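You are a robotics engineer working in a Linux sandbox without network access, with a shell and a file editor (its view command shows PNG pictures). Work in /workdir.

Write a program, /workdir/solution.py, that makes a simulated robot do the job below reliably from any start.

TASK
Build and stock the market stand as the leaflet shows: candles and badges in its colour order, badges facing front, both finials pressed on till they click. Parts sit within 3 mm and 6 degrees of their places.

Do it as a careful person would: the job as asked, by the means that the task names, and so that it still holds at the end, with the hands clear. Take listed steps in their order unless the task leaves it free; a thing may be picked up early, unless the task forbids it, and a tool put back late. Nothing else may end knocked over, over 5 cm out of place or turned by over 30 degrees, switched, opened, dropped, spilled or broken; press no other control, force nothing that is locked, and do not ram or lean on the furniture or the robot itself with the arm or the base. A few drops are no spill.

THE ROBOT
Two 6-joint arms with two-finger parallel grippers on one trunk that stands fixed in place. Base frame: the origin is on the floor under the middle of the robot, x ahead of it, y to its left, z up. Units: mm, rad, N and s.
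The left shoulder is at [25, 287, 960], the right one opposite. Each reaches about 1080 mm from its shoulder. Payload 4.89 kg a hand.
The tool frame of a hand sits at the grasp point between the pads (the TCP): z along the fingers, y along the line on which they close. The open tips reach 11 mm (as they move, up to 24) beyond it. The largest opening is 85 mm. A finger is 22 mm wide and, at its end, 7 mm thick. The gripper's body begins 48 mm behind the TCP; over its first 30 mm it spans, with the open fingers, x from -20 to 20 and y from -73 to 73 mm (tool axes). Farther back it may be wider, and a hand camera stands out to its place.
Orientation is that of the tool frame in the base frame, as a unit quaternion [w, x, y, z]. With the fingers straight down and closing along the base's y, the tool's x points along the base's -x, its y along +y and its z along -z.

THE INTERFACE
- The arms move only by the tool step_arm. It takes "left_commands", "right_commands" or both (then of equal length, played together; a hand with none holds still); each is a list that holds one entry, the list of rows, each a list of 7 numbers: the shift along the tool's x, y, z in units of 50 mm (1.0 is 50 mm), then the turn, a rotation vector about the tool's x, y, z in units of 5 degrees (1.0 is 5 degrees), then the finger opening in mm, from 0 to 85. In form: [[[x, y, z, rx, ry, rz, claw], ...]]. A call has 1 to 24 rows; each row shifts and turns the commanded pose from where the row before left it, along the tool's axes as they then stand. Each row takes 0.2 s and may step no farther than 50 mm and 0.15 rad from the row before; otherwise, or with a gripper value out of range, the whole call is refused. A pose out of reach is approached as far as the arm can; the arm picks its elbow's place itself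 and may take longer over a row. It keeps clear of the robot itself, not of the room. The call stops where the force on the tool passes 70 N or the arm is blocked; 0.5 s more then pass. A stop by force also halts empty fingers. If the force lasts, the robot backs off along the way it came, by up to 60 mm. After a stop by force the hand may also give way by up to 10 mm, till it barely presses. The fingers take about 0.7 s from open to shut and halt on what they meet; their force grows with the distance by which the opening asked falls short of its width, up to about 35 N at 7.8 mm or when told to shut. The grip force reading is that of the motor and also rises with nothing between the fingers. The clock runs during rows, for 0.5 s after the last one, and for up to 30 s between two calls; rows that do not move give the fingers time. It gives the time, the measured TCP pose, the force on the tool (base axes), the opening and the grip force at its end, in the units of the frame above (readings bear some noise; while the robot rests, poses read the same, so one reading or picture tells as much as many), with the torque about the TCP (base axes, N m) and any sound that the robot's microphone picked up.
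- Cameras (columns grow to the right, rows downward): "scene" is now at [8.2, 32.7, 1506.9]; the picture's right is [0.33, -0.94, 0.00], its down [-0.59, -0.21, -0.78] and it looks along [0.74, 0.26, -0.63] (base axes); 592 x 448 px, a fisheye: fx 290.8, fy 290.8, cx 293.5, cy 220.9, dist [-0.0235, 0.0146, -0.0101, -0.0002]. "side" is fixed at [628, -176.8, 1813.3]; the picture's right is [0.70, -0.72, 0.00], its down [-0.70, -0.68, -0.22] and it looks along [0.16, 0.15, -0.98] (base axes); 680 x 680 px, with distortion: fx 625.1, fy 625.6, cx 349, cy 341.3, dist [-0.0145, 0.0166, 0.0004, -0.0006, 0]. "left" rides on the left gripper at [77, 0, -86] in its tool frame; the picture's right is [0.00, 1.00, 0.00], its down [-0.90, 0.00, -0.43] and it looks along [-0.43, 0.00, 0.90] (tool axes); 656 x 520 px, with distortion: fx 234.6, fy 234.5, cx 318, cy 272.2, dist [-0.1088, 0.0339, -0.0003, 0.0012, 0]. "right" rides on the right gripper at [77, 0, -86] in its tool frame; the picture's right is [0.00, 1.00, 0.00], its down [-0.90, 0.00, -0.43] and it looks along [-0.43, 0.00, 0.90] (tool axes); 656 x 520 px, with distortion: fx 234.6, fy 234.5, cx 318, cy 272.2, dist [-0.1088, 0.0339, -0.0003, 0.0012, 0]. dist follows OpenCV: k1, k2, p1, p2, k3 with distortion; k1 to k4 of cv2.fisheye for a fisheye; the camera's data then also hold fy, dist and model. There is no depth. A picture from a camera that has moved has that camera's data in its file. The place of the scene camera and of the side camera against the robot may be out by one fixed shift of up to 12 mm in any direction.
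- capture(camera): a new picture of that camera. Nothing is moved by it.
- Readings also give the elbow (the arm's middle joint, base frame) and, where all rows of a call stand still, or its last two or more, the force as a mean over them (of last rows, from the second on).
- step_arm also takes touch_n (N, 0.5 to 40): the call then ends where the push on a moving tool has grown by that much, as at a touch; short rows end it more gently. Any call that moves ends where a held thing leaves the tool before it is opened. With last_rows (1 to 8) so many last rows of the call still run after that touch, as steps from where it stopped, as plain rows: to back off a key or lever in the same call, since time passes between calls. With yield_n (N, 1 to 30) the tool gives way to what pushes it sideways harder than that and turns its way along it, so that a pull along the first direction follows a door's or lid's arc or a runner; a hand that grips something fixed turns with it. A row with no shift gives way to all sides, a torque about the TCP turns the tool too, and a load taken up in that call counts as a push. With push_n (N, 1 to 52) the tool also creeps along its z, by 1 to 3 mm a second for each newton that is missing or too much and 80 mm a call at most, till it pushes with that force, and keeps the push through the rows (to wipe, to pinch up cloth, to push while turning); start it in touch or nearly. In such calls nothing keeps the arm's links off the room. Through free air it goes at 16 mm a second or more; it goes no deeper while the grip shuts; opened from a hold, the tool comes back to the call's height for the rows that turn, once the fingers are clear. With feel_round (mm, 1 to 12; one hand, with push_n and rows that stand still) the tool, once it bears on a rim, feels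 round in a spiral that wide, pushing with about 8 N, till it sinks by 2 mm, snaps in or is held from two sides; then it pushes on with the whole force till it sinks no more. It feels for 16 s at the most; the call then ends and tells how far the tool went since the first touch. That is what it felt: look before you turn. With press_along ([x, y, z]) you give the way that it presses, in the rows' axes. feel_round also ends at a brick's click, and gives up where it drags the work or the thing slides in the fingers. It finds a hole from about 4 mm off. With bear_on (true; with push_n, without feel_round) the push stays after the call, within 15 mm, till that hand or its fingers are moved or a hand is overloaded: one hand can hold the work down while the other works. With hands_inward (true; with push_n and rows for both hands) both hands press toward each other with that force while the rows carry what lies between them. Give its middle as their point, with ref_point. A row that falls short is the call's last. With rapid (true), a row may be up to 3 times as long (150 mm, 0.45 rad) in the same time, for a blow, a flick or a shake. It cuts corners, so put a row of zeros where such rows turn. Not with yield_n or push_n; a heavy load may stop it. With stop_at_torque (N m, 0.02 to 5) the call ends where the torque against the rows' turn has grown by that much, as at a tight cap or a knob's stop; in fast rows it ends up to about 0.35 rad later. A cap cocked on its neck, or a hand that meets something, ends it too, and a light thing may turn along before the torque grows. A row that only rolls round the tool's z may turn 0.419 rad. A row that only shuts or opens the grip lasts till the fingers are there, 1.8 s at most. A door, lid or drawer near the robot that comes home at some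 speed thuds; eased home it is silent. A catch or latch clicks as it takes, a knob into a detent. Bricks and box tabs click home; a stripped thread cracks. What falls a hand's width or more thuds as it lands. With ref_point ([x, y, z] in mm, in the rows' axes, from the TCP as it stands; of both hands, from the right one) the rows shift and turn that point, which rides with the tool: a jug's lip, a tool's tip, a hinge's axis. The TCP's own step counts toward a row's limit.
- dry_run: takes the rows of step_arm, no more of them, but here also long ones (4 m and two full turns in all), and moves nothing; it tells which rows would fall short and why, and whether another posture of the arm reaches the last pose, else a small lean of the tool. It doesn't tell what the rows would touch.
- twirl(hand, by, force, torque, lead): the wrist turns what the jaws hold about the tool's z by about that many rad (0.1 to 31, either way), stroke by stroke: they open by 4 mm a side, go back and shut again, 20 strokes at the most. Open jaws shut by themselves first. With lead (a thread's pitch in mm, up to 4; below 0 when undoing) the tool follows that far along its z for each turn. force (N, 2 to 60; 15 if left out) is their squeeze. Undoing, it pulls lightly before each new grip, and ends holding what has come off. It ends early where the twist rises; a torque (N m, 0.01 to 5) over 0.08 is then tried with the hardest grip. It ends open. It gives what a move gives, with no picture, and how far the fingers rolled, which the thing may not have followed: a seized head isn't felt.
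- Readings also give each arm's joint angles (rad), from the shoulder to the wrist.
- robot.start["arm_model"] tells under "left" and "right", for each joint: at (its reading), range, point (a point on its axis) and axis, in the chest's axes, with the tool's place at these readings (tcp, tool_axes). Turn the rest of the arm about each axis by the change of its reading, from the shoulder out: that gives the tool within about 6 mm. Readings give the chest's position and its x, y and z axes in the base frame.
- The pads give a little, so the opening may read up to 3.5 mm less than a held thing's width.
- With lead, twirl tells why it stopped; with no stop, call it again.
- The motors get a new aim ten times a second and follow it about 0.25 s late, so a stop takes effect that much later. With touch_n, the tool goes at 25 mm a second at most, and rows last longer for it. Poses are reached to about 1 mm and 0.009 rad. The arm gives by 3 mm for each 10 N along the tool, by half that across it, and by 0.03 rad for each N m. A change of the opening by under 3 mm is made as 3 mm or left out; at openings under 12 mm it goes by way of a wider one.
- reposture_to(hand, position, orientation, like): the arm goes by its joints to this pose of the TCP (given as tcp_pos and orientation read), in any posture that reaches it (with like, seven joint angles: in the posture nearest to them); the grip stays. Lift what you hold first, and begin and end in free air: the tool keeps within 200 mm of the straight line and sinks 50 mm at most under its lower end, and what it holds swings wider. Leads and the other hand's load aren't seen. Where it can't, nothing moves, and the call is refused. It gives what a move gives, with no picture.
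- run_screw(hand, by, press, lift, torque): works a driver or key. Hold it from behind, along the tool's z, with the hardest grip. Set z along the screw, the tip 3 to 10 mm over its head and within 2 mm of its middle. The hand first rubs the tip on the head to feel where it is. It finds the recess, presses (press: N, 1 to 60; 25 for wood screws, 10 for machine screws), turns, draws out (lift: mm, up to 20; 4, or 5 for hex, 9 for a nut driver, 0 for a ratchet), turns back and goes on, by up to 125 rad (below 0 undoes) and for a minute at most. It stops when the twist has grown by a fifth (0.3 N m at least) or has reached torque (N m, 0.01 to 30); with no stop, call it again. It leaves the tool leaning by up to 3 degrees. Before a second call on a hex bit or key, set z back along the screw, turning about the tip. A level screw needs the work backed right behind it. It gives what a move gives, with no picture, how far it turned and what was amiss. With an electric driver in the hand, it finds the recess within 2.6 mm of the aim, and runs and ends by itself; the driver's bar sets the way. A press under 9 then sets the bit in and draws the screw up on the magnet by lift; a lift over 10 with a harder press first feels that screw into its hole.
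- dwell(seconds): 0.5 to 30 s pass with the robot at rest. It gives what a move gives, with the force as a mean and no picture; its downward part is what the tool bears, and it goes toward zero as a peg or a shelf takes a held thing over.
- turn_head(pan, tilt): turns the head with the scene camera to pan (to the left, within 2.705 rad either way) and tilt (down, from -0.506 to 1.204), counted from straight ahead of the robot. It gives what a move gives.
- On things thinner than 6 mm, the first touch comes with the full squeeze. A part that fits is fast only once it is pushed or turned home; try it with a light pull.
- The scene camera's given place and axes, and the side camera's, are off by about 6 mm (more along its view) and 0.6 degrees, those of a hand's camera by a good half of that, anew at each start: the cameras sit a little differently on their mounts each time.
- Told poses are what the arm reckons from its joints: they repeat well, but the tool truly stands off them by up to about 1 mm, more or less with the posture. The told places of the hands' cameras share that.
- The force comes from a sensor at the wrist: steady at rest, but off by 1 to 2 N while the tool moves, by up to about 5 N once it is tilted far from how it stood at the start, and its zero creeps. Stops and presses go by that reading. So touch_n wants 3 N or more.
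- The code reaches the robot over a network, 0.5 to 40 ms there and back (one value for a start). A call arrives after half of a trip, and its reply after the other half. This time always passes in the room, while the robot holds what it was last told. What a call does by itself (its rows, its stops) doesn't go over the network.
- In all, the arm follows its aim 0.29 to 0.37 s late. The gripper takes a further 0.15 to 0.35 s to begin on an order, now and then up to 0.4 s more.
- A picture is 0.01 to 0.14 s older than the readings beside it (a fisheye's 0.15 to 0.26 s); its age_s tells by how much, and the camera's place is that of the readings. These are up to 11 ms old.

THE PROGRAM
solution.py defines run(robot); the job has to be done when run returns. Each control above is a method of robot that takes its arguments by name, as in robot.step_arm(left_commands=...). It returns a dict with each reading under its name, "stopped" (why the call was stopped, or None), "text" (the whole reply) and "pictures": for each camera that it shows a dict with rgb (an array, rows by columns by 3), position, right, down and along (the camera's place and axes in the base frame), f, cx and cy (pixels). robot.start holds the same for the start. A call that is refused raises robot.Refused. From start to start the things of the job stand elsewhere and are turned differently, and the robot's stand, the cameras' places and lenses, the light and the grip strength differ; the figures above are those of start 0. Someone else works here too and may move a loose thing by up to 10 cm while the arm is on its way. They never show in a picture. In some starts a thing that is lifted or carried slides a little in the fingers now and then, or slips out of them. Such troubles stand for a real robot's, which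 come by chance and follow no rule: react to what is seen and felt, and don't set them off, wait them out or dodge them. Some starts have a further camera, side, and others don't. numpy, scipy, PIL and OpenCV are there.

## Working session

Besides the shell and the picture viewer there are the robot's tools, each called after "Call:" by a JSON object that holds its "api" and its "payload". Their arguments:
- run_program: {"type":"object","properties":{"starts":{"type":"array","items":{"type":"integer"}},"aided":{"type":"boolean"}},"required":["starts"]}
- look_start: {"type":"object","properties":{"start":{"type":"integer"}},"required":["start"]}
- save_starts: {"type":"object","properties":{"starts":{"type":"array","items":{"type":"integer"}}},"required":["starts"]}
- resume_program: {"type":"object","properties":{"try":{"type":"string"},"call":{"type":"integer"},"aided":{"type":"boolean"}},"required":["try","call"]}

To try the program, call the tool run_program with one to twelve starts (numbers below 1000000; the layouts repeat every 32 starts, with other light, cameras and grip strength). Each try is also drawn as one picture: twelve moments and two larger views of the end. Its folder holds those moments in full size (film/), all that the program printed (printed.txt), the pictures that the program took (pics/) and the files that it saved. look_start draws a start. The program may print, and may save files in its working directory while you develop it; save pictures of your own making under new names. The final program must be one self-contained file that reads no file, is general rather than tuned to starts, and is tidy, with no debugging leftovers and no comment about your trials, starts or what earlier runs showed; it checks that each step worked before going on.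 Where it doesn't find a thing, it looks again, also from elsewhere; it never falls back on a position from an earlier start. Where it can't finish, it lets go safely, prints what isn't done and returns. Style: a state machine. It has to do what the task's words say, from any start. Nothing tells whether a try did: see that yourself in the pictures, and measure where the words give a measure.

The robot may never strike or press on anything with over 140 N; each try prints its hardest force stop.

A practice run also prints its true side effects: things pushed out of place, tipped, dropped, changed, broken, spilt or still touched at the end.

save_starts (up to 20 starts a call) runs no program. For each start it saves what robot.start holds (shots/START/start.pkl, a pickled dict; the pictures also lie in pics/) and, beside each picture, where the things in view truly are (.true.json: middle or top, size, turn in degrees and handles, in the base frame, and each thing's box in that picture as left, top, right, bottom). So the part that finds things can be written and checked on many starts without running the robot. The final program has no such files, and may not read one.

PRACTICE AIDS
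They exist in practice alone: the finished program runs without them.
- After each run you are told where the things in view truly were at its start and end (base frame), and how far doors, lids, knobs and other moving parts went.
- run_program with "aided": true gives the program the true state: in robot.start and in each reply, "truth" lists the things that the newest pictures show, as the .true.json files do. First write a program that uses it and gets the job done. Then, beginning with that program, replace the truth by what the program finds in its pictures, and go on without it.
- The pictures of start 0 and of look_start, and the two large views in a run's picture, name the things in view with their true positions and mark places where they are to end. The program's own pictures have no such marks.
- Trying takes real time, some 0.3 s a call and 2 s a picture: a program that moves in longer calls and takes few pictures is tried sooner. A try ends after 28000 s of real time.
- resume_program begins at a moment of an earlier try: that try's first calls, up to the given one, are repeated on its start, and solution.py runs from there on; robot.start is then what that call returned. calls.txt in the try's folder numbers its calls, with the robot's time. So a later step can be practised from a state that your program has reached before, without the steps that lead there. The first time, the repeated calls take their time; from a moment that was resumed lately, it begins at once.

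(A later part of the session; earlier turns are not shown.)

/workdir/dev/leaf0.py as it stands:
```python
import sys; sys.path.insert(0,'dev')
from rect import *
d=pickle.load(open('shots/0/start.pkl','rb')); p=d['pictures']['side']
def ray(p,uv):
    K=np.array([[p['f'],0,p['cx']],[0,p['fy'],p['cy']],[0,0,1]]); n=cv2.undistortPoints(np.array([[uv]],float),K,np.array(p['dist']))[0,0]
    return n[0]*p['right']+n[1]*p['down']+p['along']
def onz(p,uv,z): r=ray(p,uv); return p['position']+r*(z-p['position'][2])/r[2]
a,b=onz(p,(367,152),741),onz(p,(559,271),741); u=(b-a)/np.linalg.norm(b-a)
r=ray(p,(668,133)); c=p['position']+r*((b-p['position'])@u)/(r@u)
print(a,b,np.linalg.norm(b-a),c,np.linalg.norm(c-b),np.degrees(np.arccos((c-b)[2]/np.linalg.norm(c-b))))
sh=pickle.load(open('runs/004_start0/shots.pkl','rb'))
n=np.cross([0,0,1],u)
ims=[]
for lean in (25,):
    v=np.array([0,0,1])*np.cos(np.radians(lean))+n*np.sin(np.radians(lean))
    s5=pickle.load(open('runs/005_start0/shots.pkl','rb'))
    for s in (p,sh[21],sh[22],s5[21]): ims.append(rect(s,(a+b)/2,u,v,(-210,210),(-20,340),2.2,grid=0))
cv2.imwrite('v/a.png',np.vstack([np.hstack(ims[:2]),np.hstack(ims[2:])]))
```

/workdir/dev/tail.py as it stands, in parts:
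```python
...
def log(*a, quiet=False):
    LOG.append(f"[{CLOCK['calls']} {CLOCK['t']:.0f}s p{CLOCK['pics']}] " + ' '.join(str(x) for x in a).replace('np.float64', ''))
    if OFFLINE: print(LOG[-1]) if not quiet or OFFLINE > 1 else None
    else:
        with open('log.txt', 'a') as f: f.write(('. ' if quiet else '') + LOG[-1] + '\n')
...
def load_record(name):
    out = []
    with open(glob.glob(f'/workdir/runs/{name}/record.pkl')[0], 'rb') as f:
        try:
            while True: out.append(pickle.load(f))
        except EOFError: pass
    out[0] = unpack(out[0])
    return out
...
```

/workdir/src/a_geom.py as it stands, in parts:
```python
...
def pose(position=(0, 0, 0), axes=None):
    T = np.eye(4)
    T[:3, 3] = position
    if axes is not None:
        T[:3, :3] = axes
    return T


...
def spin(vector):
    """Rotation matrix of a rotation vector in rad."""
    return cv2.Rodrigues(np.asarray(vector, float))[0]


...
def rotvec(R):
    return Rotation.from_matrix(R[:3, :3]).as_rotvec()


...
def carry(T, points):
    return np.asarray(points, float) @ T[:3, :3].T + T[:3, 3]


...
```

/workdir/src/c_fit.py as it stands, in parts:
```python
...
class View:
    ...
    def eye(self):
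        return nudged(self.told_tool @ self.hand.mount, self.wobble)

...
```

View /workdir/runs/008_start0/film.png

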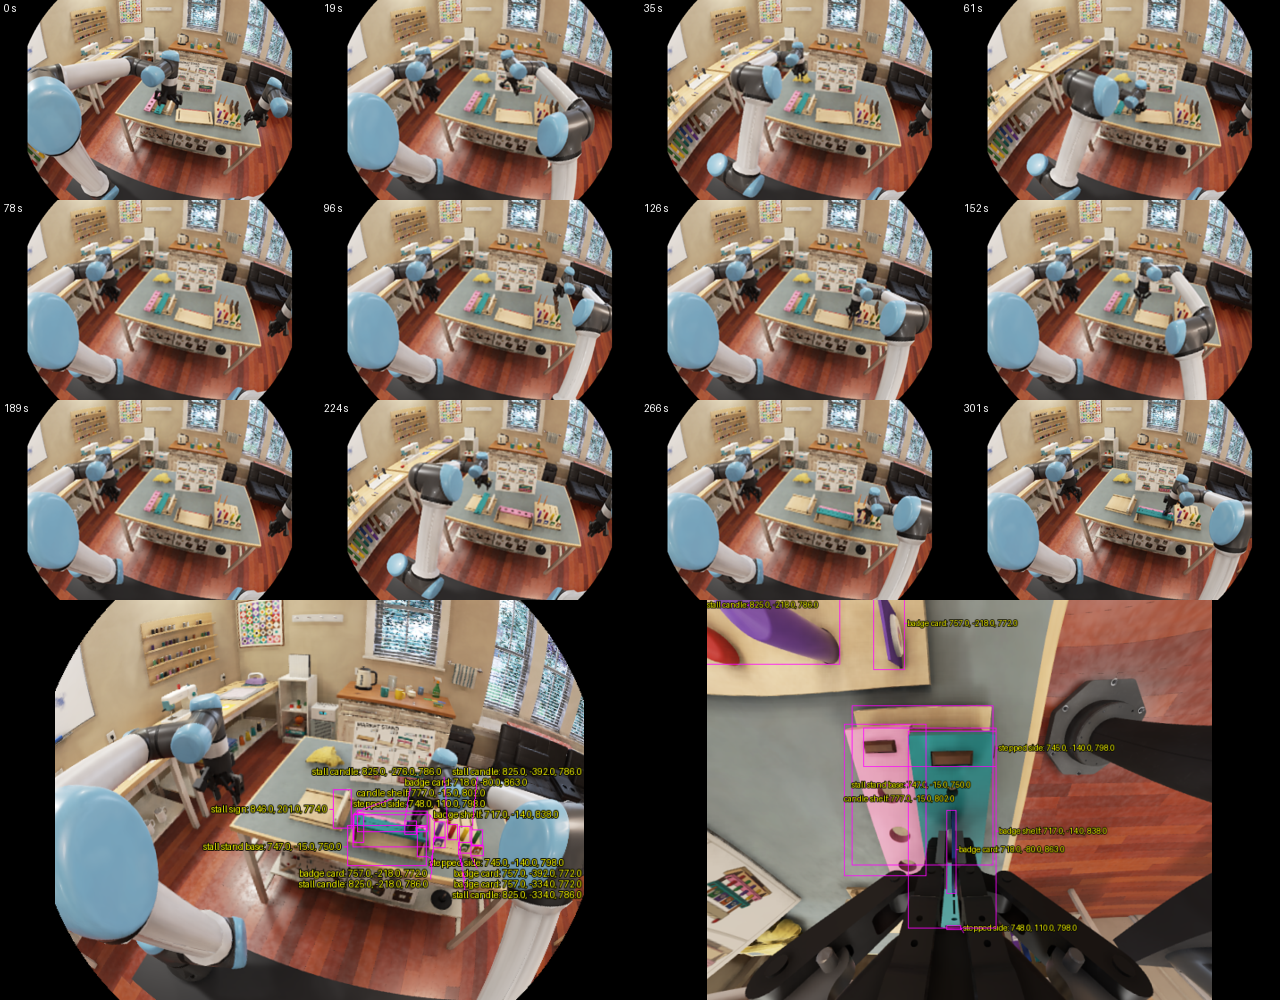

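```bash
cd /workdir && python dev/leaf0.py && python -c "
import cv2
im=cv2.imread('v/a.png'); print(im.shape)"
```

```text
[1087.13699009  221.70114931  741.        ] [1158.57497861 -190.70440899  741.        ] 418.54716666978493 [1302.93753377 -165.69754293  999.36925965] 297.01946907767575 29.556098540275897
(1584, 1848, 3)
```

View /workdir/v/a.png

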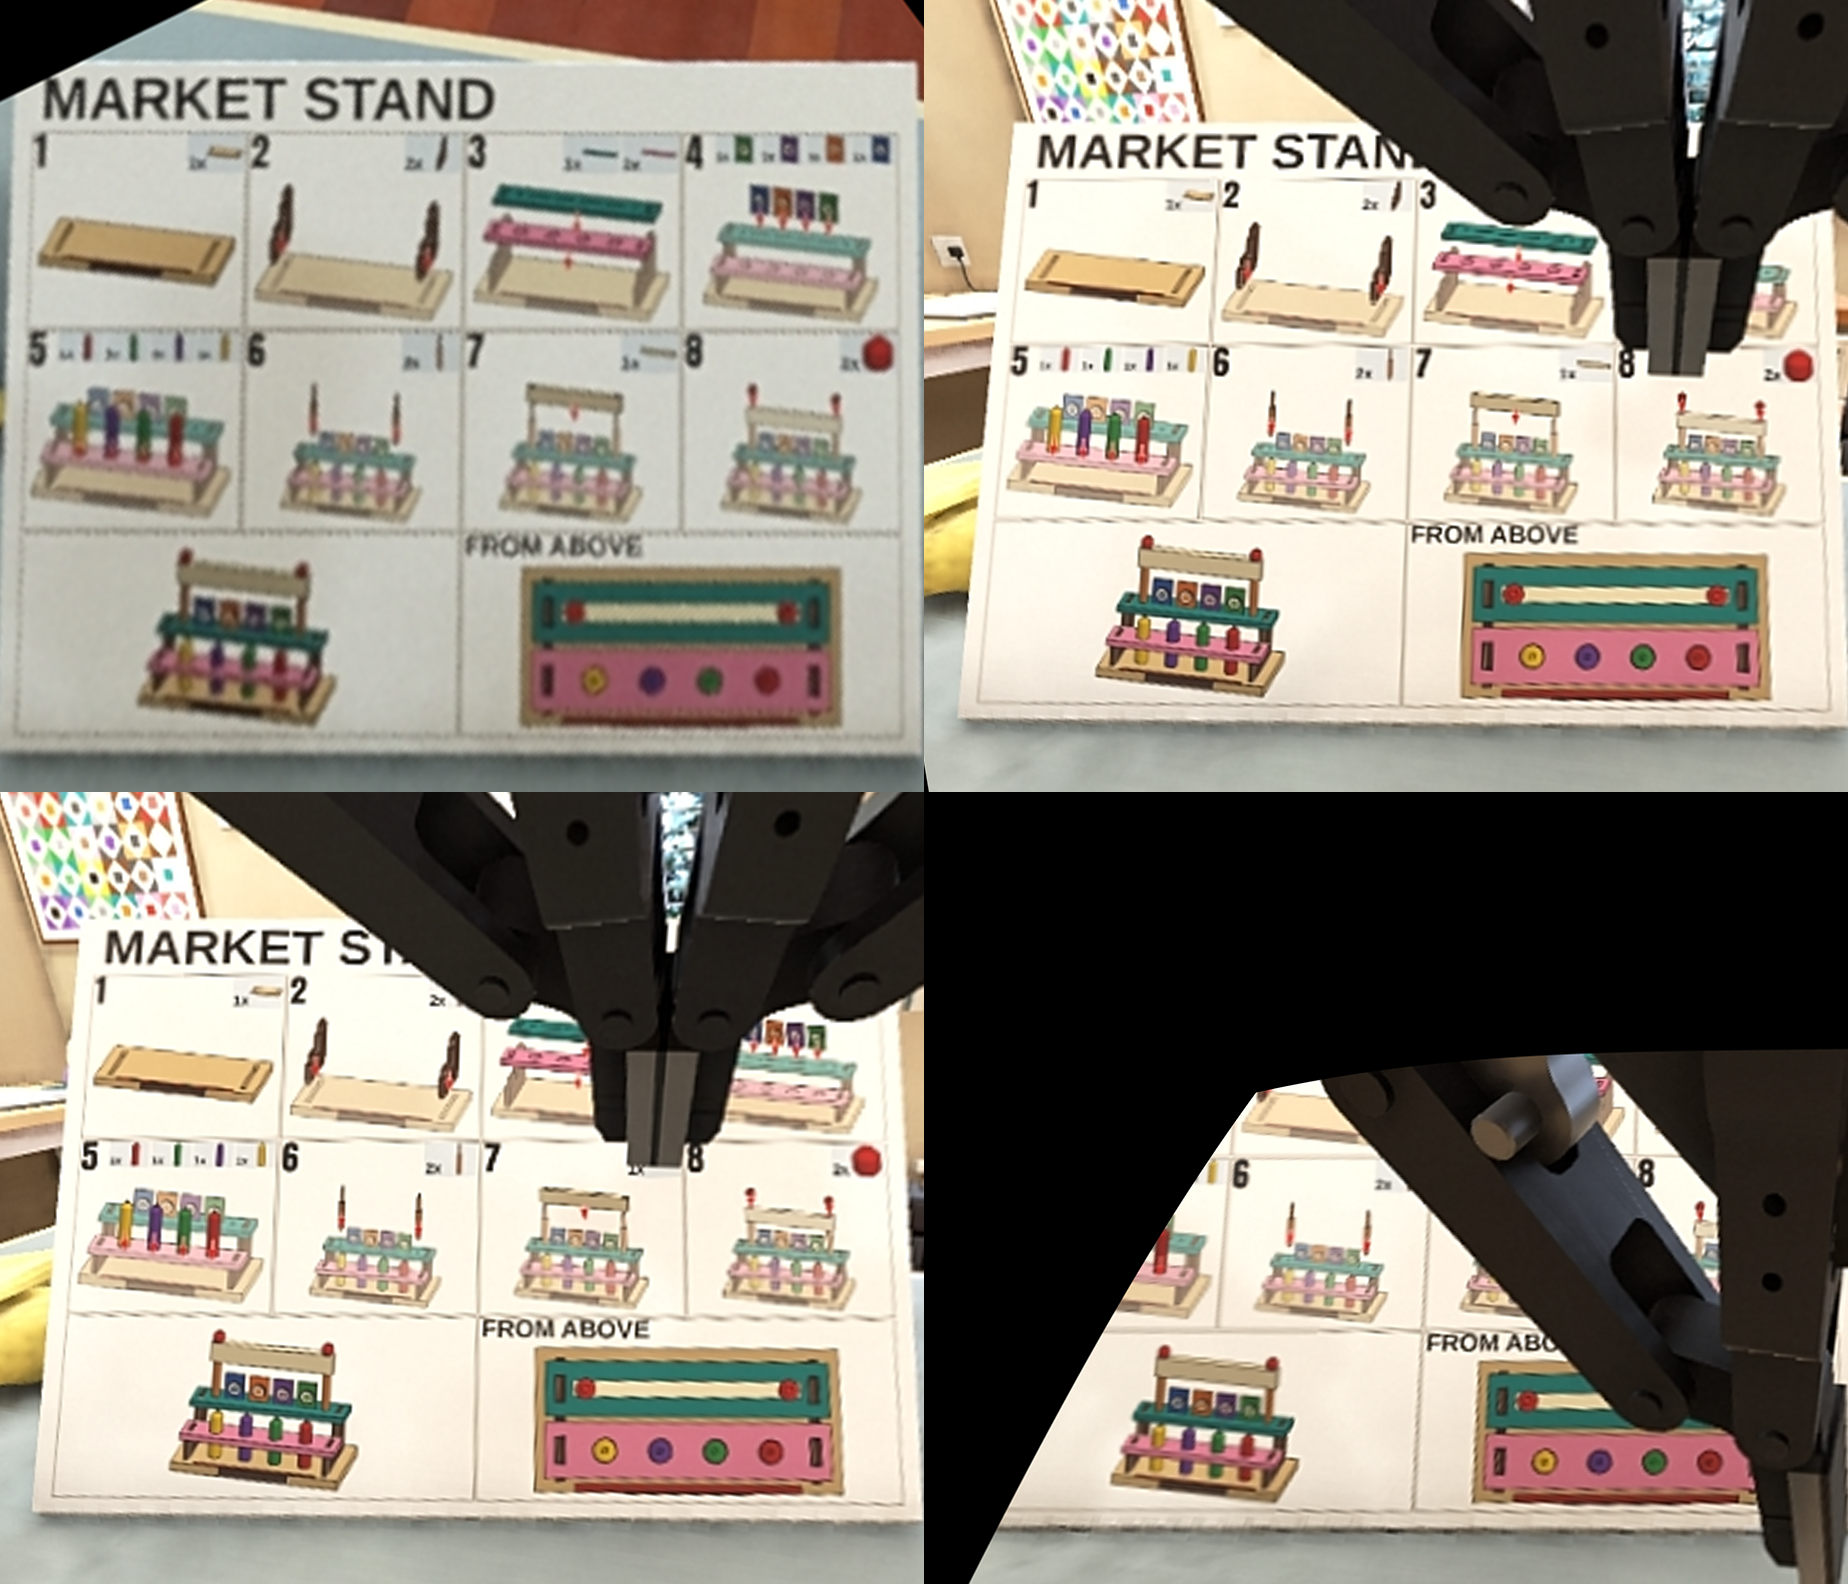

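```bash
cd /workdir && cat > /tmp/jerr.py <<'E'
exec(open('/workdir/dev/lib.py').read()); exec(open('/workdir/dev/tail.py').read())
np.set_printoptions(suppress=True,precision=1,linewidth=220, floatmode='fixed', sign=' ')
rec=load_record(sys.argv[1]); name=sys.argv[2]; st=rec[0]
m=st['arm_model'][name]
def meas(r):
    w,x,y,z=r[name+'_orientation']; return pose(r[name+'_tcp_pos'],Rotation.from_quat([x,y,z,w]).as_matrix())
def jac(q):
    T=np.eye(4); ax=[];pt=[]
    for a,p,q0,qq in zip(m['axis'],m['point'],m['at'],q):
        a=np.array(a,float);p=np.array(p,float)
        ax.append(T[:3,:3]@a); pt.append(carry(T,p))
        T=T@pose(p)@pose(axes=spin(a*(qq-q0)))@pose(-p)
    tcp=carry(T,m['tcp'])
    return np.array([np.r_[np.cross(a,tcp-p),a] for a,p in zip(ax,pt)]).T
key=[k for k in st if k.startswith(name+'_joint')][0]; print(key,st[key])
C=meas(st); ql=np.array(st[key]); n=0
for r in rec[1:]:
    if r['call']!='step_arm' or name+'_commands' not in r['args']: continue
    for row in r['args'][name+'_commands'][0]:
        C=C@pose(np.array(row[:3])*50,spin(np.radians(np.array(row[3:6])*5)))
    M=meas(r); q=np.array(r[key])
    e=np.r_[M[:3,3]-C[:3,3],rotvec(M[:3,:3]@C[:3,:3].T)]
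    if r['stopped'] or 'push_n' in r['args']: print('stop/push'); break
    qq=np.delete(q,2) if len(m['axis'])==6 and len(q)==7 else q
    J=jac(qq); 
    print(e[:3],np.degrees(e[3:])*10,'jerr mrad',np.linalg.pinv(J)@e*1000,'dq',np.clip((q-ql)*1000,-99,99).round().astype(int)); ql=q
E
python /tmp/jerr.py 008_start0 right; python /tmp/jerr.py 008_start17 left | head -30
```

```text
right_joint angles [-0.127, -0.009, 0.0, 1.911, 1.902, 1.571, -0.127]
[-0.6  0.3  0.1] [-1.1  1.1  0.0] jerr mrad [ 1.0  0.1  0.0 -0.9 -2.8  2.0  1.0] dq [ 99  99   0 -99 -99   2  99]
[-0.1 -0.2 -0.2] [-1.1  1.1  0.0] jerr mrad [ 0.3  1.3 -0.0 -2.3 -3.0  2.0  0.3] dq [-2  2  0 37 41 -2  0]
[ 0.1  0.2 -0.0] [-1.1  1.9  0.0] jerr mrad [ 0.8  1.8 -0.0 -4.6 -6.2  1.9  0.1] dq [ 68 -99   0  99  99  21  64]
[-0.7 -0.2 -0.3] [-0.0  2.7  0.2] jerr mrad [-0.3  0.0  0.0 -1.4 -6.0 -0.5 -0.5] dq [-2 11  0 35 48 -2 -1]
[-0.5  0.1  0.2] [ 0.4  0.9 -0.9] jerr mrad [ 0.4 -1.0  0.0  0.3 -2.5  0.4  2.3] dq [ 99  99   0 -89  99  99  99]
[-0.3 -0.1 -0.3] [ 1.5 -0.9 -0.4] jerr mrad [-0.3 -0.6 -0.0  3.4  4.6 -1.1  1.7] dq [-2 33  0 26 61 -3 -2]
[-0.7 -0.2 -0.2] [ 1.5 -0.4 -0.4] jerr mrad [-0.2 -1.9 -0.0  4.8  4.1 -1.2  1.9] dq [  2 -54   0 -40 -94   0   0]
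[-0.8  0.7 -0.1] [-0.8  1.5 -0.8] jerr mrad [ 1.3  1.1  0.0 -3.2 -5.3  1.2  2.5] dq [ 10  94   0 -99 -99 -99  89]
[-0.3  0.2  0.1] [ 0.4 -2.0  0.3] jerr mrad [ 0.5 -4.5 -0.0  9.0  8.0  0.7 -0.1] dq [ -3 -17   0 -84 -99 -99  16]
[-0.7 -0.2 -0.7] [-1.8 -0.2  1.4] jerr mrad [ 1.0 -2.0 -0.0  5.8  3.2  2.9 -1.5] dq [ 99 -44   0  99  77  99  99]
[-0.9 -0.5 -0.6] [-3.9  1.6  2.4] jerr mrad [ 1.3  0.5  0.0  0.4 -3.7  4.7 -3.1] dq [  0  11   0  99  99   0   0]
[-0.8  0.1  0.3] [-2.2 -1.8  1.6] jerr mrad [ 1.6 -2.2 -0.0  2.7  2.2  4.2 -2.1] dq [-99 -99   0  99  99 -99 -99]
[-0.7 -0.4 -0.6] [-1.5 -2.4 -0.1] jerr mrad [ 0.8 -3.5  0.0  7.9  8.1  3.5  0.3] dq [  0 -59   0 -99 -99   0   2]
[-0.6 -0.1 -0.0] [ 2.0 -0.1  2.2] jerr mrad [-3.0 -1.6  0.0  1.0 -1.9 -3.2 -6.9] dq [-99 -99   0  99 -89  99  99]
[-1.0 -1.1  0.6] [ 0.6 -1.4  0.4] jerr mrad [-1.8 -7.0 -0.0 12.5  7.9 -1.8 -2.0] dq [ 99  99   0 -99 -16 -12  99]
[-0.1 -0.1  0.3] [-0.9 -2.7 -1.4] jerr mrad [ 0.4 -2.9  0.0  6.7  8.7  2.0  2.5] dq [  5  33   0  99  99   2   3]
[ 0.2  0.4 -0.0] [-2.5 -0.9  0.0] jerr mrad [ 1.6  0.3  0.0  0.2  2.4  4.5  0.4] dq [ 0 96  0 82 99  2 -8]
[ 0.0 -0.2 -0.2] [ 0.3  1.2  2.8] jerr mrad [-0.8  0.9  0.0 -2.2 -3.6 -2.2 -5.3] dq [ -5 -17   0  49  65 -16  -2]
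[-0.1  0.8 -0.5] [ 0.0  0.8 -0.4] jerr mrad [ 1.0  1.0 -0.0 -1.4 -1.8  0.6  1.6] dq [  5   8   0   0  12  12  12]
[-0.1  0.5 -0.6] [-2.4  0.8  0.4] jerr mrad [ 1.8  1.4  0.0 -1.7 -1.6  4.4 -0.3] dq [ 0  0  0  1  0  2 -2]
[ 0.0  0.4 -0.6] [ 0.0  2.0 -0.4] jerr mrad [ 0.6  2.0  0.0 -4.1 -5.4  0.6  1.1] dq [ -2 -22   0  -8 -31  -2   2]
[-0.5  0.2 -0.9] [ 0.0  2.0 -0.4] jerr mrad [ 0.3  1.0  0.0 -0.9 -3.3  0.5  0.8] dq [  0 -91   0 -82 -99   0   0]
[-0.3  0.3 -0.9] [ 0.0  2.4  1.5] jerr mrad [ 0.5  3.0  0.0 -3.2 -4.6 -0.2 -2.3] dq [ 99 -99   0  78 -99 -54 -99]
[-0.2 -0.5 -0.5] [ 0.5  3.2  1.1] jerr mrad [-0.9  2.8 -0.0 -4.3 -7.1 -1.0 -3.3] dq [-1 67  0 99 99  0  0]
[ 0.3 -0.4 -0.5] [ 1.5 -0.2  1.9] jerr mrad [-1.1  0.3 -0.0  0.7  1.7 -1.4 -5.0] dq [ 3 -7  0 35 44  3  5]
[ 0.1  0.2 -0.6] [ 0.9  0.8 -0.0] jerr mrad [-0.3  1.5 -0.0 -1.3 -0.9 -1.6 -0.7] dq [  2   3   0  -7 -11   2   7]
[ 0.2  0.3 -0.9] [-0.6  1.9  0.5] jerr mrad [ 0.5  3.8  0.0 -4.9 -4.5  0.5 -0.2] dq [ 0  0  0 -2 -2  2 -3]
[ 0.2  0.5 -1.4] [-0.6  1.9  0.5] jerr mrad [ 0.8  4.4 -0.0 -4.8 -3.8  0.4  0.1] dq [  0   7   0   5  13   0   0]
stop/push
left_joint angles [0.162, 0.18, 0.0, 1.698, 1.878, 1.571, 0.164]
[-0.3 -0.3  0.0] [ 0.0 -1.1  0.0] jerr mrad [ 0.8 -1.3 -0.0  2.1  2.7  0.3  0.8] dq [  2 -21   0 -61 -80   0   0]
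[-1.0 -0.3 -0.2] [-3.4 -3.4  0.0] jerr mrad [-5.3 -6.0 -0.0  5.8  2.8 -8.0 -5.3] dq [-99 -99   0  99 -14  -5 -99]
[-0.3  0.1 -0.7] [ 0.0  3.4  0.0] jerr mrad [-0.1  3.3  0.0 -5.0 -7.8  0.3 -0.0] dq [ 99  99   0 -99 -99  12  99]
[-1.0 -0.1 -0.3] [-0.0  2.3  1.2] jerr mrad [ 0.1 -0.0 -0.0 -0.2 -4.3  0.2  2.2] dq [ 0  2  0 99 99 -7 -1]
[-0.7  0.4 -1.2] [-0.0  2.5  1.2] jerr mrad [-0.4  0.9 -0.0 -0.1 -3.4  0.5  1.6] dq [  1  99   0 -99  99  -7   3]
[-1.0  0.3 -0.1] [ 1.1  0.3  1.3] jerr mrad [ 0.3 -2.4 -0.0  4.3  1.4  2.4  2.1] dq [  2   3   0  42  49   0   0]
[-0.9 -0.9 -0.5] [ 1.1 -0.0  1.3] jerr mrad [ 2.4  0.5 -0.0  0.3 -0.6  3.2  3.9] dq [ 99 -99   0  99  99  99  99]
[-0.2  0.1 -0.2] [ 0.0 -0.4  1.1] jerr mrad [ 0.3 -0.3  0.0  1.5  1.5  1.0  1.9] dq [-3 26  0 40 66 -3 -4]
[-0.5  0.2 -0.5] [ 0.3  1.8 -0.9] jerr mrad [-0.3  0.5 -0.0 -0.7 -4.0 -0.8 -1.8] dq [-99  95   0 -99 -99 -99 -99]
[-1.1 -0.4 -0.7] [ 3.4 -1.2  0.0] jerr mrad [ 2.8 -0.5  0.0  3.6  1.2  6.4  2.9] dq [ 99  99   0 -99 -99  99  99]
[-0.8 -0.2 -0.7] [ 0.3  2.4 -1.3] jerr mrad [ 0.2  0.1  0.0  0.5 -2.6 -1.5 -2.1] dq [ -4   3   0 -99 -99  -7  -7]
[-0.4 -0.6 -0.3] [-0.9  0.1 -2.4] jerr mrad [ 0.1 -0.9 -0.0  1.3 -0.3 -1.3 -4.1] dq [-99 -99   0  99  99 -99 -99]
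[-0.3 -0.1 -0.5] [-2.0 -2.2 -3.6] jerr mrad [-3.1 -2.6 -0.0  3.9  3.3 -4.8 -9.3] dq [-2  4  0 -5 -4  0  0]
[-1.3  0.5  1.7] [-2.5 -3.7  1.0] jerr mrad [-2.5 -7.7  0.0  9.9  8.1 -5.0 -0.1] dq [ 99  99   0 -99  27 -66 -73]
[-0.7  0.6  1.8] [-3.3 -2.7  1.1] jerr mrad [-3.0 -5.7  0.0  6.3  4.8 -6.2 -0.4] dq [ 4 87  0 99 99 -2 -5]
[ 0.5 -0.2  1.6] [-3.3 -3.5 -0.7] jerr mrad [-1.8 -3.1 -0.0  3.6  5.9 -6.6 -2.2] dq [  1  99   0  99  99   4   1]
[ 0.2  0.4  1.5] [-2.5 -0.7  4.5] jerr mrad [-1.7 -2.4 -0.0  0.5 -0.7 -3.7  6.7] dq [ -1   1   0  -5 -12  -2   7]
[ 0.3 -0.4  2.1] [ 0.1 -3.0  3.7] jerr mrad [ 0.8 -3.7 -0.0  3.1  5.1  0.5  7.2] dq [ 1  7  0  7 21  2 -8]
[ 0.3 -0.5  2.0] [-0.2 -4.1  3.7] jerr mrad [ 0.7 -4.0 -0.0  4.9  8.5 -0.1  7.3] dq [ 0  0  0  2  5 -2  1]
[ 0.1 -0.1  1.9] [ 0.1 -3.0  3.7] jerr mrad [ 0.3 -3.7  0.0  3.7  5.7  0.4  6.8] dq [  0 -29   0  -9 -40   2   0]
[ 0.2  0.1  1.1] [ 0.3 -1.9  3.7] jerr mrad [ 0.3 -2.1 -0.0  1.8  3.5  1.0  6.6] dq [  0 -99   0 -61 -99   0  -1]
[ 0.8 -0.5  2.7] [-3.9 -3.2 -0.0] jerr mrad [-1.0 -4.1 -0.0  3.0  6.8 -4.0 -0.5] dq [ 99  99   0 -99 -99  89  99]
[ 1.6 -0.1  2.8] [-4.8 -3.7  1.0] jerr mrad [-2.1 -3.9 -0.0  3.1  8.4 -5.0  0.4] dq [  0  51   0  28  75   5   7]
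[ 1.2 -0.6  2.5] [ 0.6 -0.9  2.1] jerr mrad [ 0.7  0.5 -0.0 -7.4 -6.0  2.1  4.1] dq [ 4 12  0 -4  0  7 -7]
[ 1.6 -0.5  2.8] [-0.8  0.2  2.8] jerr mrad [-0.4  0.9 -0.0 -9.5 -8.4 -0.8  4.6] dq [-4 -3  0  7 10 -7 -2]
[ 2.0 -0.4  3.1] [-1.1  1.1  4.7] jerr mrad [ -1.0   1.9  -0.0 -12.8 -12.1  -1.5   7.5] dq [ 0  0  0  0  0  0  0]
[ 1.8 -0.3  2.9] [-1.1  1.1  4.7] jerr mrad [ -1.0   1.4   0.0 -11.4 -11.2  -1.6   7.5] dq [  0   7   0   6  12   0   0]
stop/push
```

```bash
cd /workdir && cat dev/x3.py; cut -c1-200 runs/006_start0/printed.txt | head -90
```

```text
def run(robot):
    x=X(robot); np.set_printoptions(suppress=True,precision=2)
    rng=np.random.default_rng(0); log=[]
    x.move('right',[800,-150,950],tool(20,15))
    cp,cR=x.pose('right')
    def raw(tag,rows,**kw):
        nonlocal cp,cR
        out=[]
        for r in rows:
            r=np.array(r,float); out.append([*(cR.T@r[:3]/50),*(cR.T@r[3:]/5),85.])
            cp=cp+r[:3]; cR=Rot.from_rotvec(np.radians(r[3:])).as_matrix()@cR
        x.last=robot.step_arm(right_commands=[[list(map(float,o)) for o in out]],**kw)
        p,R=x.pose('right'); e=p-cp; a=np.degrees(Rot.from_matrix(R@cR.T).as_rotvec())
        log.append((tag,np.sum(rows,0),e,a,x.last['right_joint angles'],x.last['t']))
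        print(tag,np.sum(rows,0),e,a,x.last['t'],x.last['stopped'])
    for size in (1,2,4,10):
        for i in range(4):
            d=rng.normal(size=3); d*=size/np.linalg.norm(d)
            raw(f'r{size}',[[*d,0,0,0]]); raw(f'r{size}',[[*-d,0,0,0]])
    for st in (0.5,1,2.5):
        for i in range(6): raw(f'z{st}',[[0,0,-st,0,0,0]])
        raw('up',[[0,0,6*st,0,0,0]])
    for i in range(6): raw('touch',[[0,0,-1,0,0,0]]*4,touch_n=8)
    raw('up',[[0,0,24,0,0,0]])
    for d in [.3]*4+[-.3]*4: raw('ty',[[0,d,0,0,0,0]],touch_n=8)
    for d in [.3]*4+[-.3]*4: raw('yield',[[0,d,0,0,0,0]],yield_n=30)
    for i in range(4): raw('yieldz',[[0,0,-1,0,0,0]]*3,yield_n=30)
    for d in [.3]*4+[-.3]*4: raw('back',[[0,d,3,0,0,0],[0,0,-3,0,0,0]])
    for d in [.1]*4+[-.1]*4: raw('rot',[[0,0,0,0,2,d],[0,0,0,0,-2,0]])
    raw('up',[[0,0,40,0,0,0]]*4)
    for d in [.3]*2: raw('push',[[0,d,0,0,0,0]],push_n=3,press_along=list(map(float,cR.T@[0,0,-1])))
    print(x.last['text'])
    pickle.dump(log,open('log.pkl','wb'))
right -> [ 800 -150  950] got [ 799.2 -149.5  949.5] ang 0.23 F [0.9, 0.0, 0.6] None t 2.3 []
r1 [ 0.19 -0.2   0.96  0.    0.    0.  ] [ 0.61 -0.2  -0.06] [ 0.12 -0.11  0.14] 3.1 None
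r1 [-0.19  0.2  -0.96  0.    0.    0.  ] [ 0.9 -0.4  1. ] [ 0.12 -0.11  0.14] 3.9 None
r1 [ 0.16 -0.82  0.55  0.    0.    0.  ] [ 0.34 -0.48  0.35] [ 0.12 -0.11  0.14] 4.8 None
r1 [-0.16  0.82 -0.55  0.    0.    0.  ] [ 0.2 -0.2 -0.1] [ 0.12 -0.11  0.14] 5.6 None
r1 [ 0.74  0.54 -0.4   0.    0.    0.  ] [ 0.16 -0.04  0.4 ] [ 0.12 -0.11  0.14] 6.4 None
r1 [-0.74 -0.54  0.4   0.    0.    0.  ] [ 0.1 -0.1  0.8] [ 0.12 -0.11  0.14] 7.3 None
r1 [-0.9  -0.44  0.03  0.    0.    0.  ] [0.4  0.04 0.57] [ 0.12 -0.11  0.14] 8.1 None
r1 [ 0.9   0.44 -0.03  0.    0.    0.  ] [ 0.1 -0.2  0.5] [ 0.12 -0.11  0.14] 8.9 None
r2 [-1.76 -0.17 -0.94  0.    0.    0.  ] [ 0.46 -0.23  0.74] [ 0.12 -0.11  0.14] 9.7 None
r2 [1.76 0.17 0.94 0.   0.   0.  ] [0.4 0.  0. ] [ 0.12 -0.11  0.14] 10.6 None
r2 [-1.52 -1.13 -0.66  0.    0.    0.  ] [ 0.22 -0.37  0.56] [ 0.12 -0.11  0.14] 11.4 None
r2 [1.52 1.13 0.66 0.   0.   0.  ] [ 0.5 -0.6 -0.1] [ 0.12 -0.11  0.14] 12.2 None
r2 [ 0.73  1.85 -0.23  0.    0.    0.  ] [ 0.37 -0.35 -0.07] [ 0.12 -0.11  0.14] 13.1 None
r2 [-0.73 -1.85  0.23  0.    0.    0.  ] [ 0.8 -0.6 -0.3] [ 0.12 -0.11  0.14] 13.9 None
r2 [ 1.75 -0.85  0.45  0.    0.    0.  ] [ 0.25 -0.35  0.45] [ 0.12 -0.11  0.14] 14.7 None
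r2 [-1.75  0.85 -0.45  0.    0.    0.  ] [ 0.6 -0.8  0.7] [ 0.12 -0.11  0.14] 15.5 None
r4 [ 3.08  0.32 -2.53  0.    0.    0.  ] [0.52 0.18 0.23] [ 0.12 -0.11  0.14] 16.4 None
r4 [-3.08 -0.32  2.53  0.    0.    0.  ] [ 0.7 -0.7 -0.3] [ 0.12 -0.11  0.14] 17.2 None
r4 [-3.5  -1.74  0.84  0.    0.    0.  ] [ 0.2  -0.16  0.06] [ 0.12 -0.11  0.14] 18.0 None
r4 [ 3.5   1.74 -0.84  0.    0.    0.  ] [ 0.7 -0.7 -0.2] [ 0.12 -0.11  0.14] 18.9 None
r4 [-3.87 -0.8  -0.61  0.    0.    0.  ] [ 0.27 -0.1   0.71] [ 0.12 -0.11  0.14] 19.7 None
r4 [3.87 0.8  0.61 0.   0.   0.  ] [ 0.7 -0.7  0. ] [-0.01 -0.    0.11] 20.5 None
r4 [3.17 1.26 2.08 0.   0.   0.  ] [ 0.53 -0.76  0.22] [ 0.12 -0.11  0.14] 21.3 None
r4 [-3.17 -1.26 -2.08  0.    0.    0.  ] [ 0.8 -0.5  0.1] [ 0.12 -0.11  0.14] 22.2 None
r10 [-6.35 -1.26  7.62  0.    0.    0.  ] [ 0.45 -0.14 -0.02] [ 0.12 -0.11  0.14] 23.0 None
r10 [ 6.35  1.26 -7.62  0.    0.    0.  ] [ 0.7 -0.5  0.5] [ 0.12 -0.11  0.14] 23.8 None
r10 [ 6.04 -5.09  6.13  0.    0.    0.  ] [0.56 0.29 0.57] [ 0.12 -0.11  0.14] 24.6 None
r10 [-6.04  5.09 -6.13  0.    0.    0.  ] [ 0.5 -0.6  0.3] [ 0.12 -0.11  0.14] 25.5 None
r10 [8.53 4.95 1.68 0.   0.   0.  ] [ 0.47 -0.35 -0.28] [-0.01 -0.    0.11] 26.3 None
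r10 [-8.53 -4.95 -1.68  0.    0.    0.  ] [ 0.6 -0.5  0.3] [ 0.12 -0.11  0.14] 27.1 None
r10 [-1.27  5.92  7.96  0.    0.    0.  ] [ 0.97 -0.52  0.54] [ 0.12 -0.11  0.14] 28.0 None
r10 [ 1.27 -5.92 -7.96  0.    0.    0.  ] [ 0.3 -0.3  0.1] [ 0.12 -0.11  0.14] 28.8 None
z0.5 [ 0.   0.  -0.5  0.   0.   0. ] [ 0.3 -0.2  0.7] [ 0.12 -0.11  0.14] 29.6 None
z0.5 [ 0.   0.  -0.5  0.   0.   0. ] [ 0.4 -0.5  0.2] [ 0.12 -0.11  0.14] 30.4 None
z0.5 [ 0.   0.  -0.5  0.   0.   0. ] [ 0.4 -0.5  0.6] [ 0.12 -0.11  0.14] 31.3 None
z0.5 [ 0.   0.  -0.5  0.   0.   0. ] [ 0.4 -0.5  0.2] [ 0.12 -0.11  0.14] 32.1 None
z0.5 [ 0.   0.  -0.5  0.   0.   0. ] [ 0.4 -0.5  0.6] [ 0.12 -0.11  0.14] 32.9 None
z0.5 [ 0.   0.  -0.5  0.   0.   0. ] [ 0.4 -0.3  0.1] [ 0.12 -0.11  0.14] 33.8 None
up [0. 0. 3. 0. 0. 0.] [ 0.  -0.2  0.3] [ 0.12 -0.11  0.14] 34.6 None
z1 [ 0  0 -1  0  0  0] [ 0.3 -0.4  0.2] [ 0.12 -0.11  0.14] 35.4 None
z1 [ 0  0 -1  0  0  0] [ 0.2 -0.4  0.2] [ 0.12 -0.11  0.14] 36.2 None
z1 [ 0  0 -1  0  0  0] [ 0.4 -0.4  0. ] [ 0.12 -0.11  0.14] 37.1 None
z1 [ 0  0 -1  0  0  0] [ 0.5 -0.5  0.2] [ 0.12 -0.11  0.14] 37.9 None
z1 [ 0  0 -1  0  0  0] [ 0.3 -0.4  0.2] [ 0.12 -0.11  0.14] 38.7 None
z1 [ 0  0 -1  0  0  0] [ 0.4 -0.4  0.2] [ 0.12 -0.11  0.14] 39.5 None
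up [0 0 6 0 0 0] [ 0.2 -0.4 -0.2] [ 0.12 -0.11  0.14] 40.4 None
z2.5 [ 0.   0.  -2.5  0.   0.   0. ] [ 0.4 -0.2  0.3] [ 0.12 -0.11  0.14] 41.2 None
z2.5 [ 0.   0.  -2.5  0.   0.   0. ] [ 0.4 -0.4 -0.2] [ 0.12 -0.11  0.14] 42.0 None
z2.5 [ 0.   0.  -2.5  0.   0.   0. ] [ 0.2 -0.1  0.2] [ 0.12 -0.11  0.14] 42.9 None
z2.5 [ 0.   0.  -2.5  0.   0.   0. ] [ 0.3 -0.1 -0.4] [ 0.12 -0.11  0.14] 43.7 None
z2.5 [ 0.   0.  -2.5  0.   0.   0. ] [ 0.2 -0.1  0.2] [ 0.12 -0.11  0.14] 44.5 None
z2.5 [ 0.   0.  -2.5  0.   0.   0. ] [ 0.1 -0.4  0.7] [ 0.12 -0.11  0.14] 45.3 None
up [ 0.  0. 15.  0.  0.  0.] [ 0.3 -0.4 -0.3] [ 0.12 -0.11  0.14] 46.2 None
touch [ 0  0 -4  0  0  0] [ 0.4 -0.4  0.1] [ 0.12 -0.11  0.14] 47.6 None
touch [ 0  0 -4  0  0  0] [ 0.3 -0.3 -0.3] [ 0.12 -0.11  0.14] 49.0 None
touch [ 0  0 -4  0  0  0] [ 0.4 -0.1 -0.5] [ 0.12 -0.11  0.14] 50.5 None
touch [ 0  0 -4  0  0  0] [ 0.2 -0.2 -0.3] [ 0.12 -0.11  0.14] 51.9 None
touch [ 0  0 -4  0  0  0] [ 0.4 -0.3 -0.5] [ 0.12 -0.11  0.14] 53.3 None
touch [ 0  0 -4  0  0  0] [ 0.2 -0.5 -1.3] [ 0.12 -0.11  0.14] 54.7 None
up [ 0  0 24  0  0  0] [-0.6 -0.6 -0.7] [ 0.12 -0.11  0.14] 55.6 None
ty [0.  0.3 0.  0.  0.  0. ] [ 0.1 -0.7 -0.7] [ 0.12 -0.11  0.14] 56.4 None
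ty [0.  0.3 0.  0.  0.  0. ] [ 0.2 -1.  -0.7] [ 0.12 -0.11  0.14] 57.2 None
ty [0.  0.3 0.  0.  0.  0. ] [-0.1 -0.3 -0.8] [ 0.12 -0.11  0.14] 58.0 None
ty [0.  0.3 0.  0.  0.  0. ] [-0.1 -0.6 -0.9] [ 0.12 -0.11  0.14] 58.9 None
ty [ 0.  -0.3  0.   0.   0.   0. ] [-0.1 -0.3 -0.9] [ 0.12 -0.11  0.14] 59.7 None
ty [ 0.  -0.3  0.   0.   0.   0. ] [-0.1 -0.  -0.9] [ 0.12 -0.11  0.14] 60.5 None
ty [ 0.  -0.3  0.   0.   0.   0. ] [ 0.3 -0.7 -0.7] [ 0.12 -0.11  0.14] 61.4 None
ty [ 0.  -0.3  0.   0.   0.   0. ] [ 0.2 -0.3 -0.7] [ 0.12 -0.11  0.14] 62.2 None
yield [0.  0.3 0.  0.  0.  0. ] [ 0.2 -0.6 -0.7] [ 0.12 -0.11  0.14] 63.0 None
yield [0.  0.3 0.  0.  0.  0. ] [ 0.2 -1.  -0.7] [ 0.12 -0.11  0.14] 63.8 None
yield [0.  0.3 0.  0.  0.  0. ] [-0.1 -0.5 -0.7] [ 0.12 -0.11  0.14] 64.7 None
yield [0.  0.3 0.  0.  0.  0. ] [-0.1 -0.8 -0.7] [ 0.12 -0.11  0.14] 65.5 None
yield [ 0.  -0.3  0.   0.   0.   0. ] [-0.1 -0.5 -0.8] [ 0.12 -0.11  0.14] 66.3 None
yield [ 0.  -0.3  0.   0.   0.   0. ] [-0.1 -0.2 -0.7] [ 0.12 -0.11  0.14] 67.2 None
yield [ 0.  -0.3  0.   0.   0.   0. ] [ 0.3 -0.7 -0.7] [ 0.12 -0.11  0.14] 68.0 None
yield [ 0.  -0.3  0.   0.   0.   0. ] [ 0.3 -0.3 -0.6] [ 0.12 -0.11  0.14] 68.8 None
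yieldz [ 0  0 -3  0  0  0] [-0.6 -0.4 -0.7] [ 0.12 -0.11  0.14] 70.0 None
yieldz [ 0  0 -3  0  0  0] [-0.5 -0.6 -0.7] [ 0.12 -0.11  0.14] 71.3 None
yieldz [ 0  0 -3  0  0  0] [-0.6 -0.7 -1.1] [ 0.12 -0.11  0.14] 72.5 None
yieldz [ 0  0 -3  0  0  0] [-0.7 -0.7 -1.1] [ 0.12 -0.11  0.14] 73.7 None
back [0.  0.3 0.  0.  0.  0. ] [-0.7 -1.  -1.4] [ 0.12 -0.11  0.14] 74.7 None
back [0.  0.3 0.  0.  0.  0. ] [-0.8 -0.1 -0.9] [ 0.12 -0.11  0.14] 75.8 None
back [0.  0.3 0.  0.  0.  0. ] [-0.9 -0.4 -1.2] [ 0.12 -0.11  0.14] 76.8 None
back [0.  0.3 0.  0.  0.  0. ] [-0.9 -0.7 -1.3] [ 0.12 -0.11  0.14] 77.8 None
back [ 0.  -0.3  0.   0.   0.   0. ] [-0.9 -0.4 -1.2] [ 0.12 -0.11  0.14] 78.8 None
back [ 0.  -0.3  0.   0.   0.   0. ] [-1.1 -0.9 -1.4] [ 0.12 -0.11  0.14] 79.9 None
back [ 0.  -0.3  0.   0.   0.   0. ] [-1.1 -0.7 -1.5] [ 0.12 -0.11  0.14] 80.9 None
back [ 0.  -0.3  0.   0.   0.   0. ] [-1.1 -0.4 -1.5] [ 0.12 -0.11  0.14] 81.9 None
rot [0.  0.  0.  0.  0.  0.1] [-1.1 -0.4 -1.7] [-0.01 -0.25  0.36] 83.1 None
```

```bash
cd /workdir && cat > /tmp/lat.py <<'E'
import pickle,numpy as np
np.set_printoptions(suppress=True,precision=2,linewidth=200)
L=pickle.load(open('runs/006_start0/log.pkl','rb'))
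cp=np.cumsum([l[1][:3] for l in L],0); P=cp+np.array([l[2] for l in L])
tags=[l[0] for l in L]; n=tags.index('rot')
P=P[:n]
best=[]
for pitch in np.arange(0.6,1.4,0.01):
  for az in np.arange(-90,90,1.0):
    for el in np.arange(-90,91,1.0):
        pass
        break
    break
  break
az,el=np.meshgrid(np.radians(np.arange(-180,180,1.0)),np.radians(np.arange(0,91,1.0)))
D=np.stack([np.cos(el)*np.cos(az),np.cos(el)*np.sin(az),np.sin(el)],-1).reshape(-1,3)
for sl in (slice(0,32),slice(0,n)):
  res=[]
  for pitch in np.arange(0.5,1.4,0.01):
    s=np.abs(np.exp(2j*np.pi*(D@P[sl].T)/pitch).mean(1)); i=s.argmax(); res.append((s[i],pitch,*D[i]))
  print(np.array(sorted(res,reverse=True)[:8]))
print(P[:32])
for l in L[n-1:]: print(l[0],l[1],l[2],l[3])
E
python /tmp/lat.py
```

```text
[[ 0.68  0.7   0.64 -0.76  0.12]
 [ 0.66  0.92 -0.57 -0.78  0.28]
 [ 0.66  0.96 -0.58 -0.8   0.16]
 [ 0.66  0.93 -0.57 -0.78  0.28]
 [ 0.66  0.71  0.64 -0.76  0.12]
 [ 0.65  0.69  0.64 -0.76  0.12]
 [ 0.65  0.95 -0.58 -0.8   0.16]
 [ 0.65  0.91 -0.55 -0.79  0.28]]
[[ 0.56  1.23 -0.9  -0.44  0.  ]
 [ 0.56  1.24 -0.91 -0.42  0.  ]
 [ 0.56  1.22 -0.89 -0.45  0.  ]
 [ 0.56  1.12 -0.87 -0.48  0.  ]
 [ 0.56  1.25  0.91  0.41  0.  ]
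 [ 0.56  1.13 -0.87 -0.48  0.  ]
 [ 0.56  1.21 -0.89 -0.45  0.  ]
 [ 0.56  1.11  0.87  0.48  0.  ]]
[[ 0.8 -0.4  0.9]
 [ 0.9 -0.4  1. ]
 [ 0.5 -1.3  0.9]
 [ 0.2 -0.2 -0.1]
 [ 0.9  0.5  0. ]
 [ 0.1 -0.1  0.8]
 [-0.5 -0.4  0.6]
 [ 0.1 -0.2  0.5]
 [-1.3 -0.4 -0.2]
 [ 0.4  0.   0. ]
 [-1.3 -1.5 -0.1]
 [ 0.5 -0.6 -0.1]
 [ 1.1  1.5 -0.3]
 [ 0.8 -0.6 -0.3]
 [ 2.  -1.2  0.9]
 [ 0.6 -0.8  0.7]
 [ 3.6  0.5 -2.3]
 [ 0.7 -0.7 -0.3]
 [-3.3 -1.9  0.9]
 [ 0.7 -0.7 -0.2]
 [-3.6 -0.9  0.1]
 [ 0.7 -0.7  0. ]
 [ 3.7  0.5  2.3]
 [ 0.8 -0.5  0.1]
 [-5.9 -1.4  7.6]
 [ 0.7 -0.5  0.5]
 [ 6.6 -4.8  6.7]
 [ 0.5 -0.6  0.3]
 [ 9.   4.6  1.4]
 [ 0.6 -0.5  0.3]
 [-0.3  5.4  8.5]
 [ 0.3 -0.3  0.1]]
back [ 0.  -0.3  0.   0.   0.   0. ] [-1.1 -0.4 -1.5] [ 0.12 -0.11  0.14]
rot [0.  0.  0.  0.  0.  0.1] [-1.1 -0.4 -1.7] [-0.01 -0.25  0.36]
rot [0.  0.  0.  0.  0.  0.1] [-1.  -0.7 -1.1] [-0.01 -0.25  0.26]
rot [0.  0.  0.  0.  0.  0.1] [-0.8 -0.6 -0.9] [-0.18  0.07  0.16]
rot [0.  0.  0.  0.  0.  0.1] [-0.9 -0.6 -1.6] [ 0.21 -0.09 -0.02]
rot [ 0.   0.   0.   0.   0.  -0.1] [-0.8 -0.6 -1.7] [-0.18  0.07  0.16]
rot [ 0.   0.   0.   0.   0.  -0.1] [-0.9 -0.7 -1.4] [-0.07  0.09  0.27]
rot [ 0.   0.   0.   0.   0.  -0.1] [-0.8 -0.7 -1.2] [-0.03 -0.14  0.36]
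rot [ 0.   0.   0.   0.   0.  -0.1] [-1.1 -0.7 -1.4] [ 0.24 -0.32  0.38]
up [  0   0 160   0   0   0] [-1.  -0.8 -0.8] [ 0.24 -0.32  0.38]
push [0.  0.3 0.  0.  0.  0. ] [-1.3 -0.9 -2.6] [ 0.24 -0.32  0.38]
push [0.  0.3 0.  0.  0.  0. ] [-1.5 -0.2 -3.6] [ 0.24 -0.32  0.38]
```

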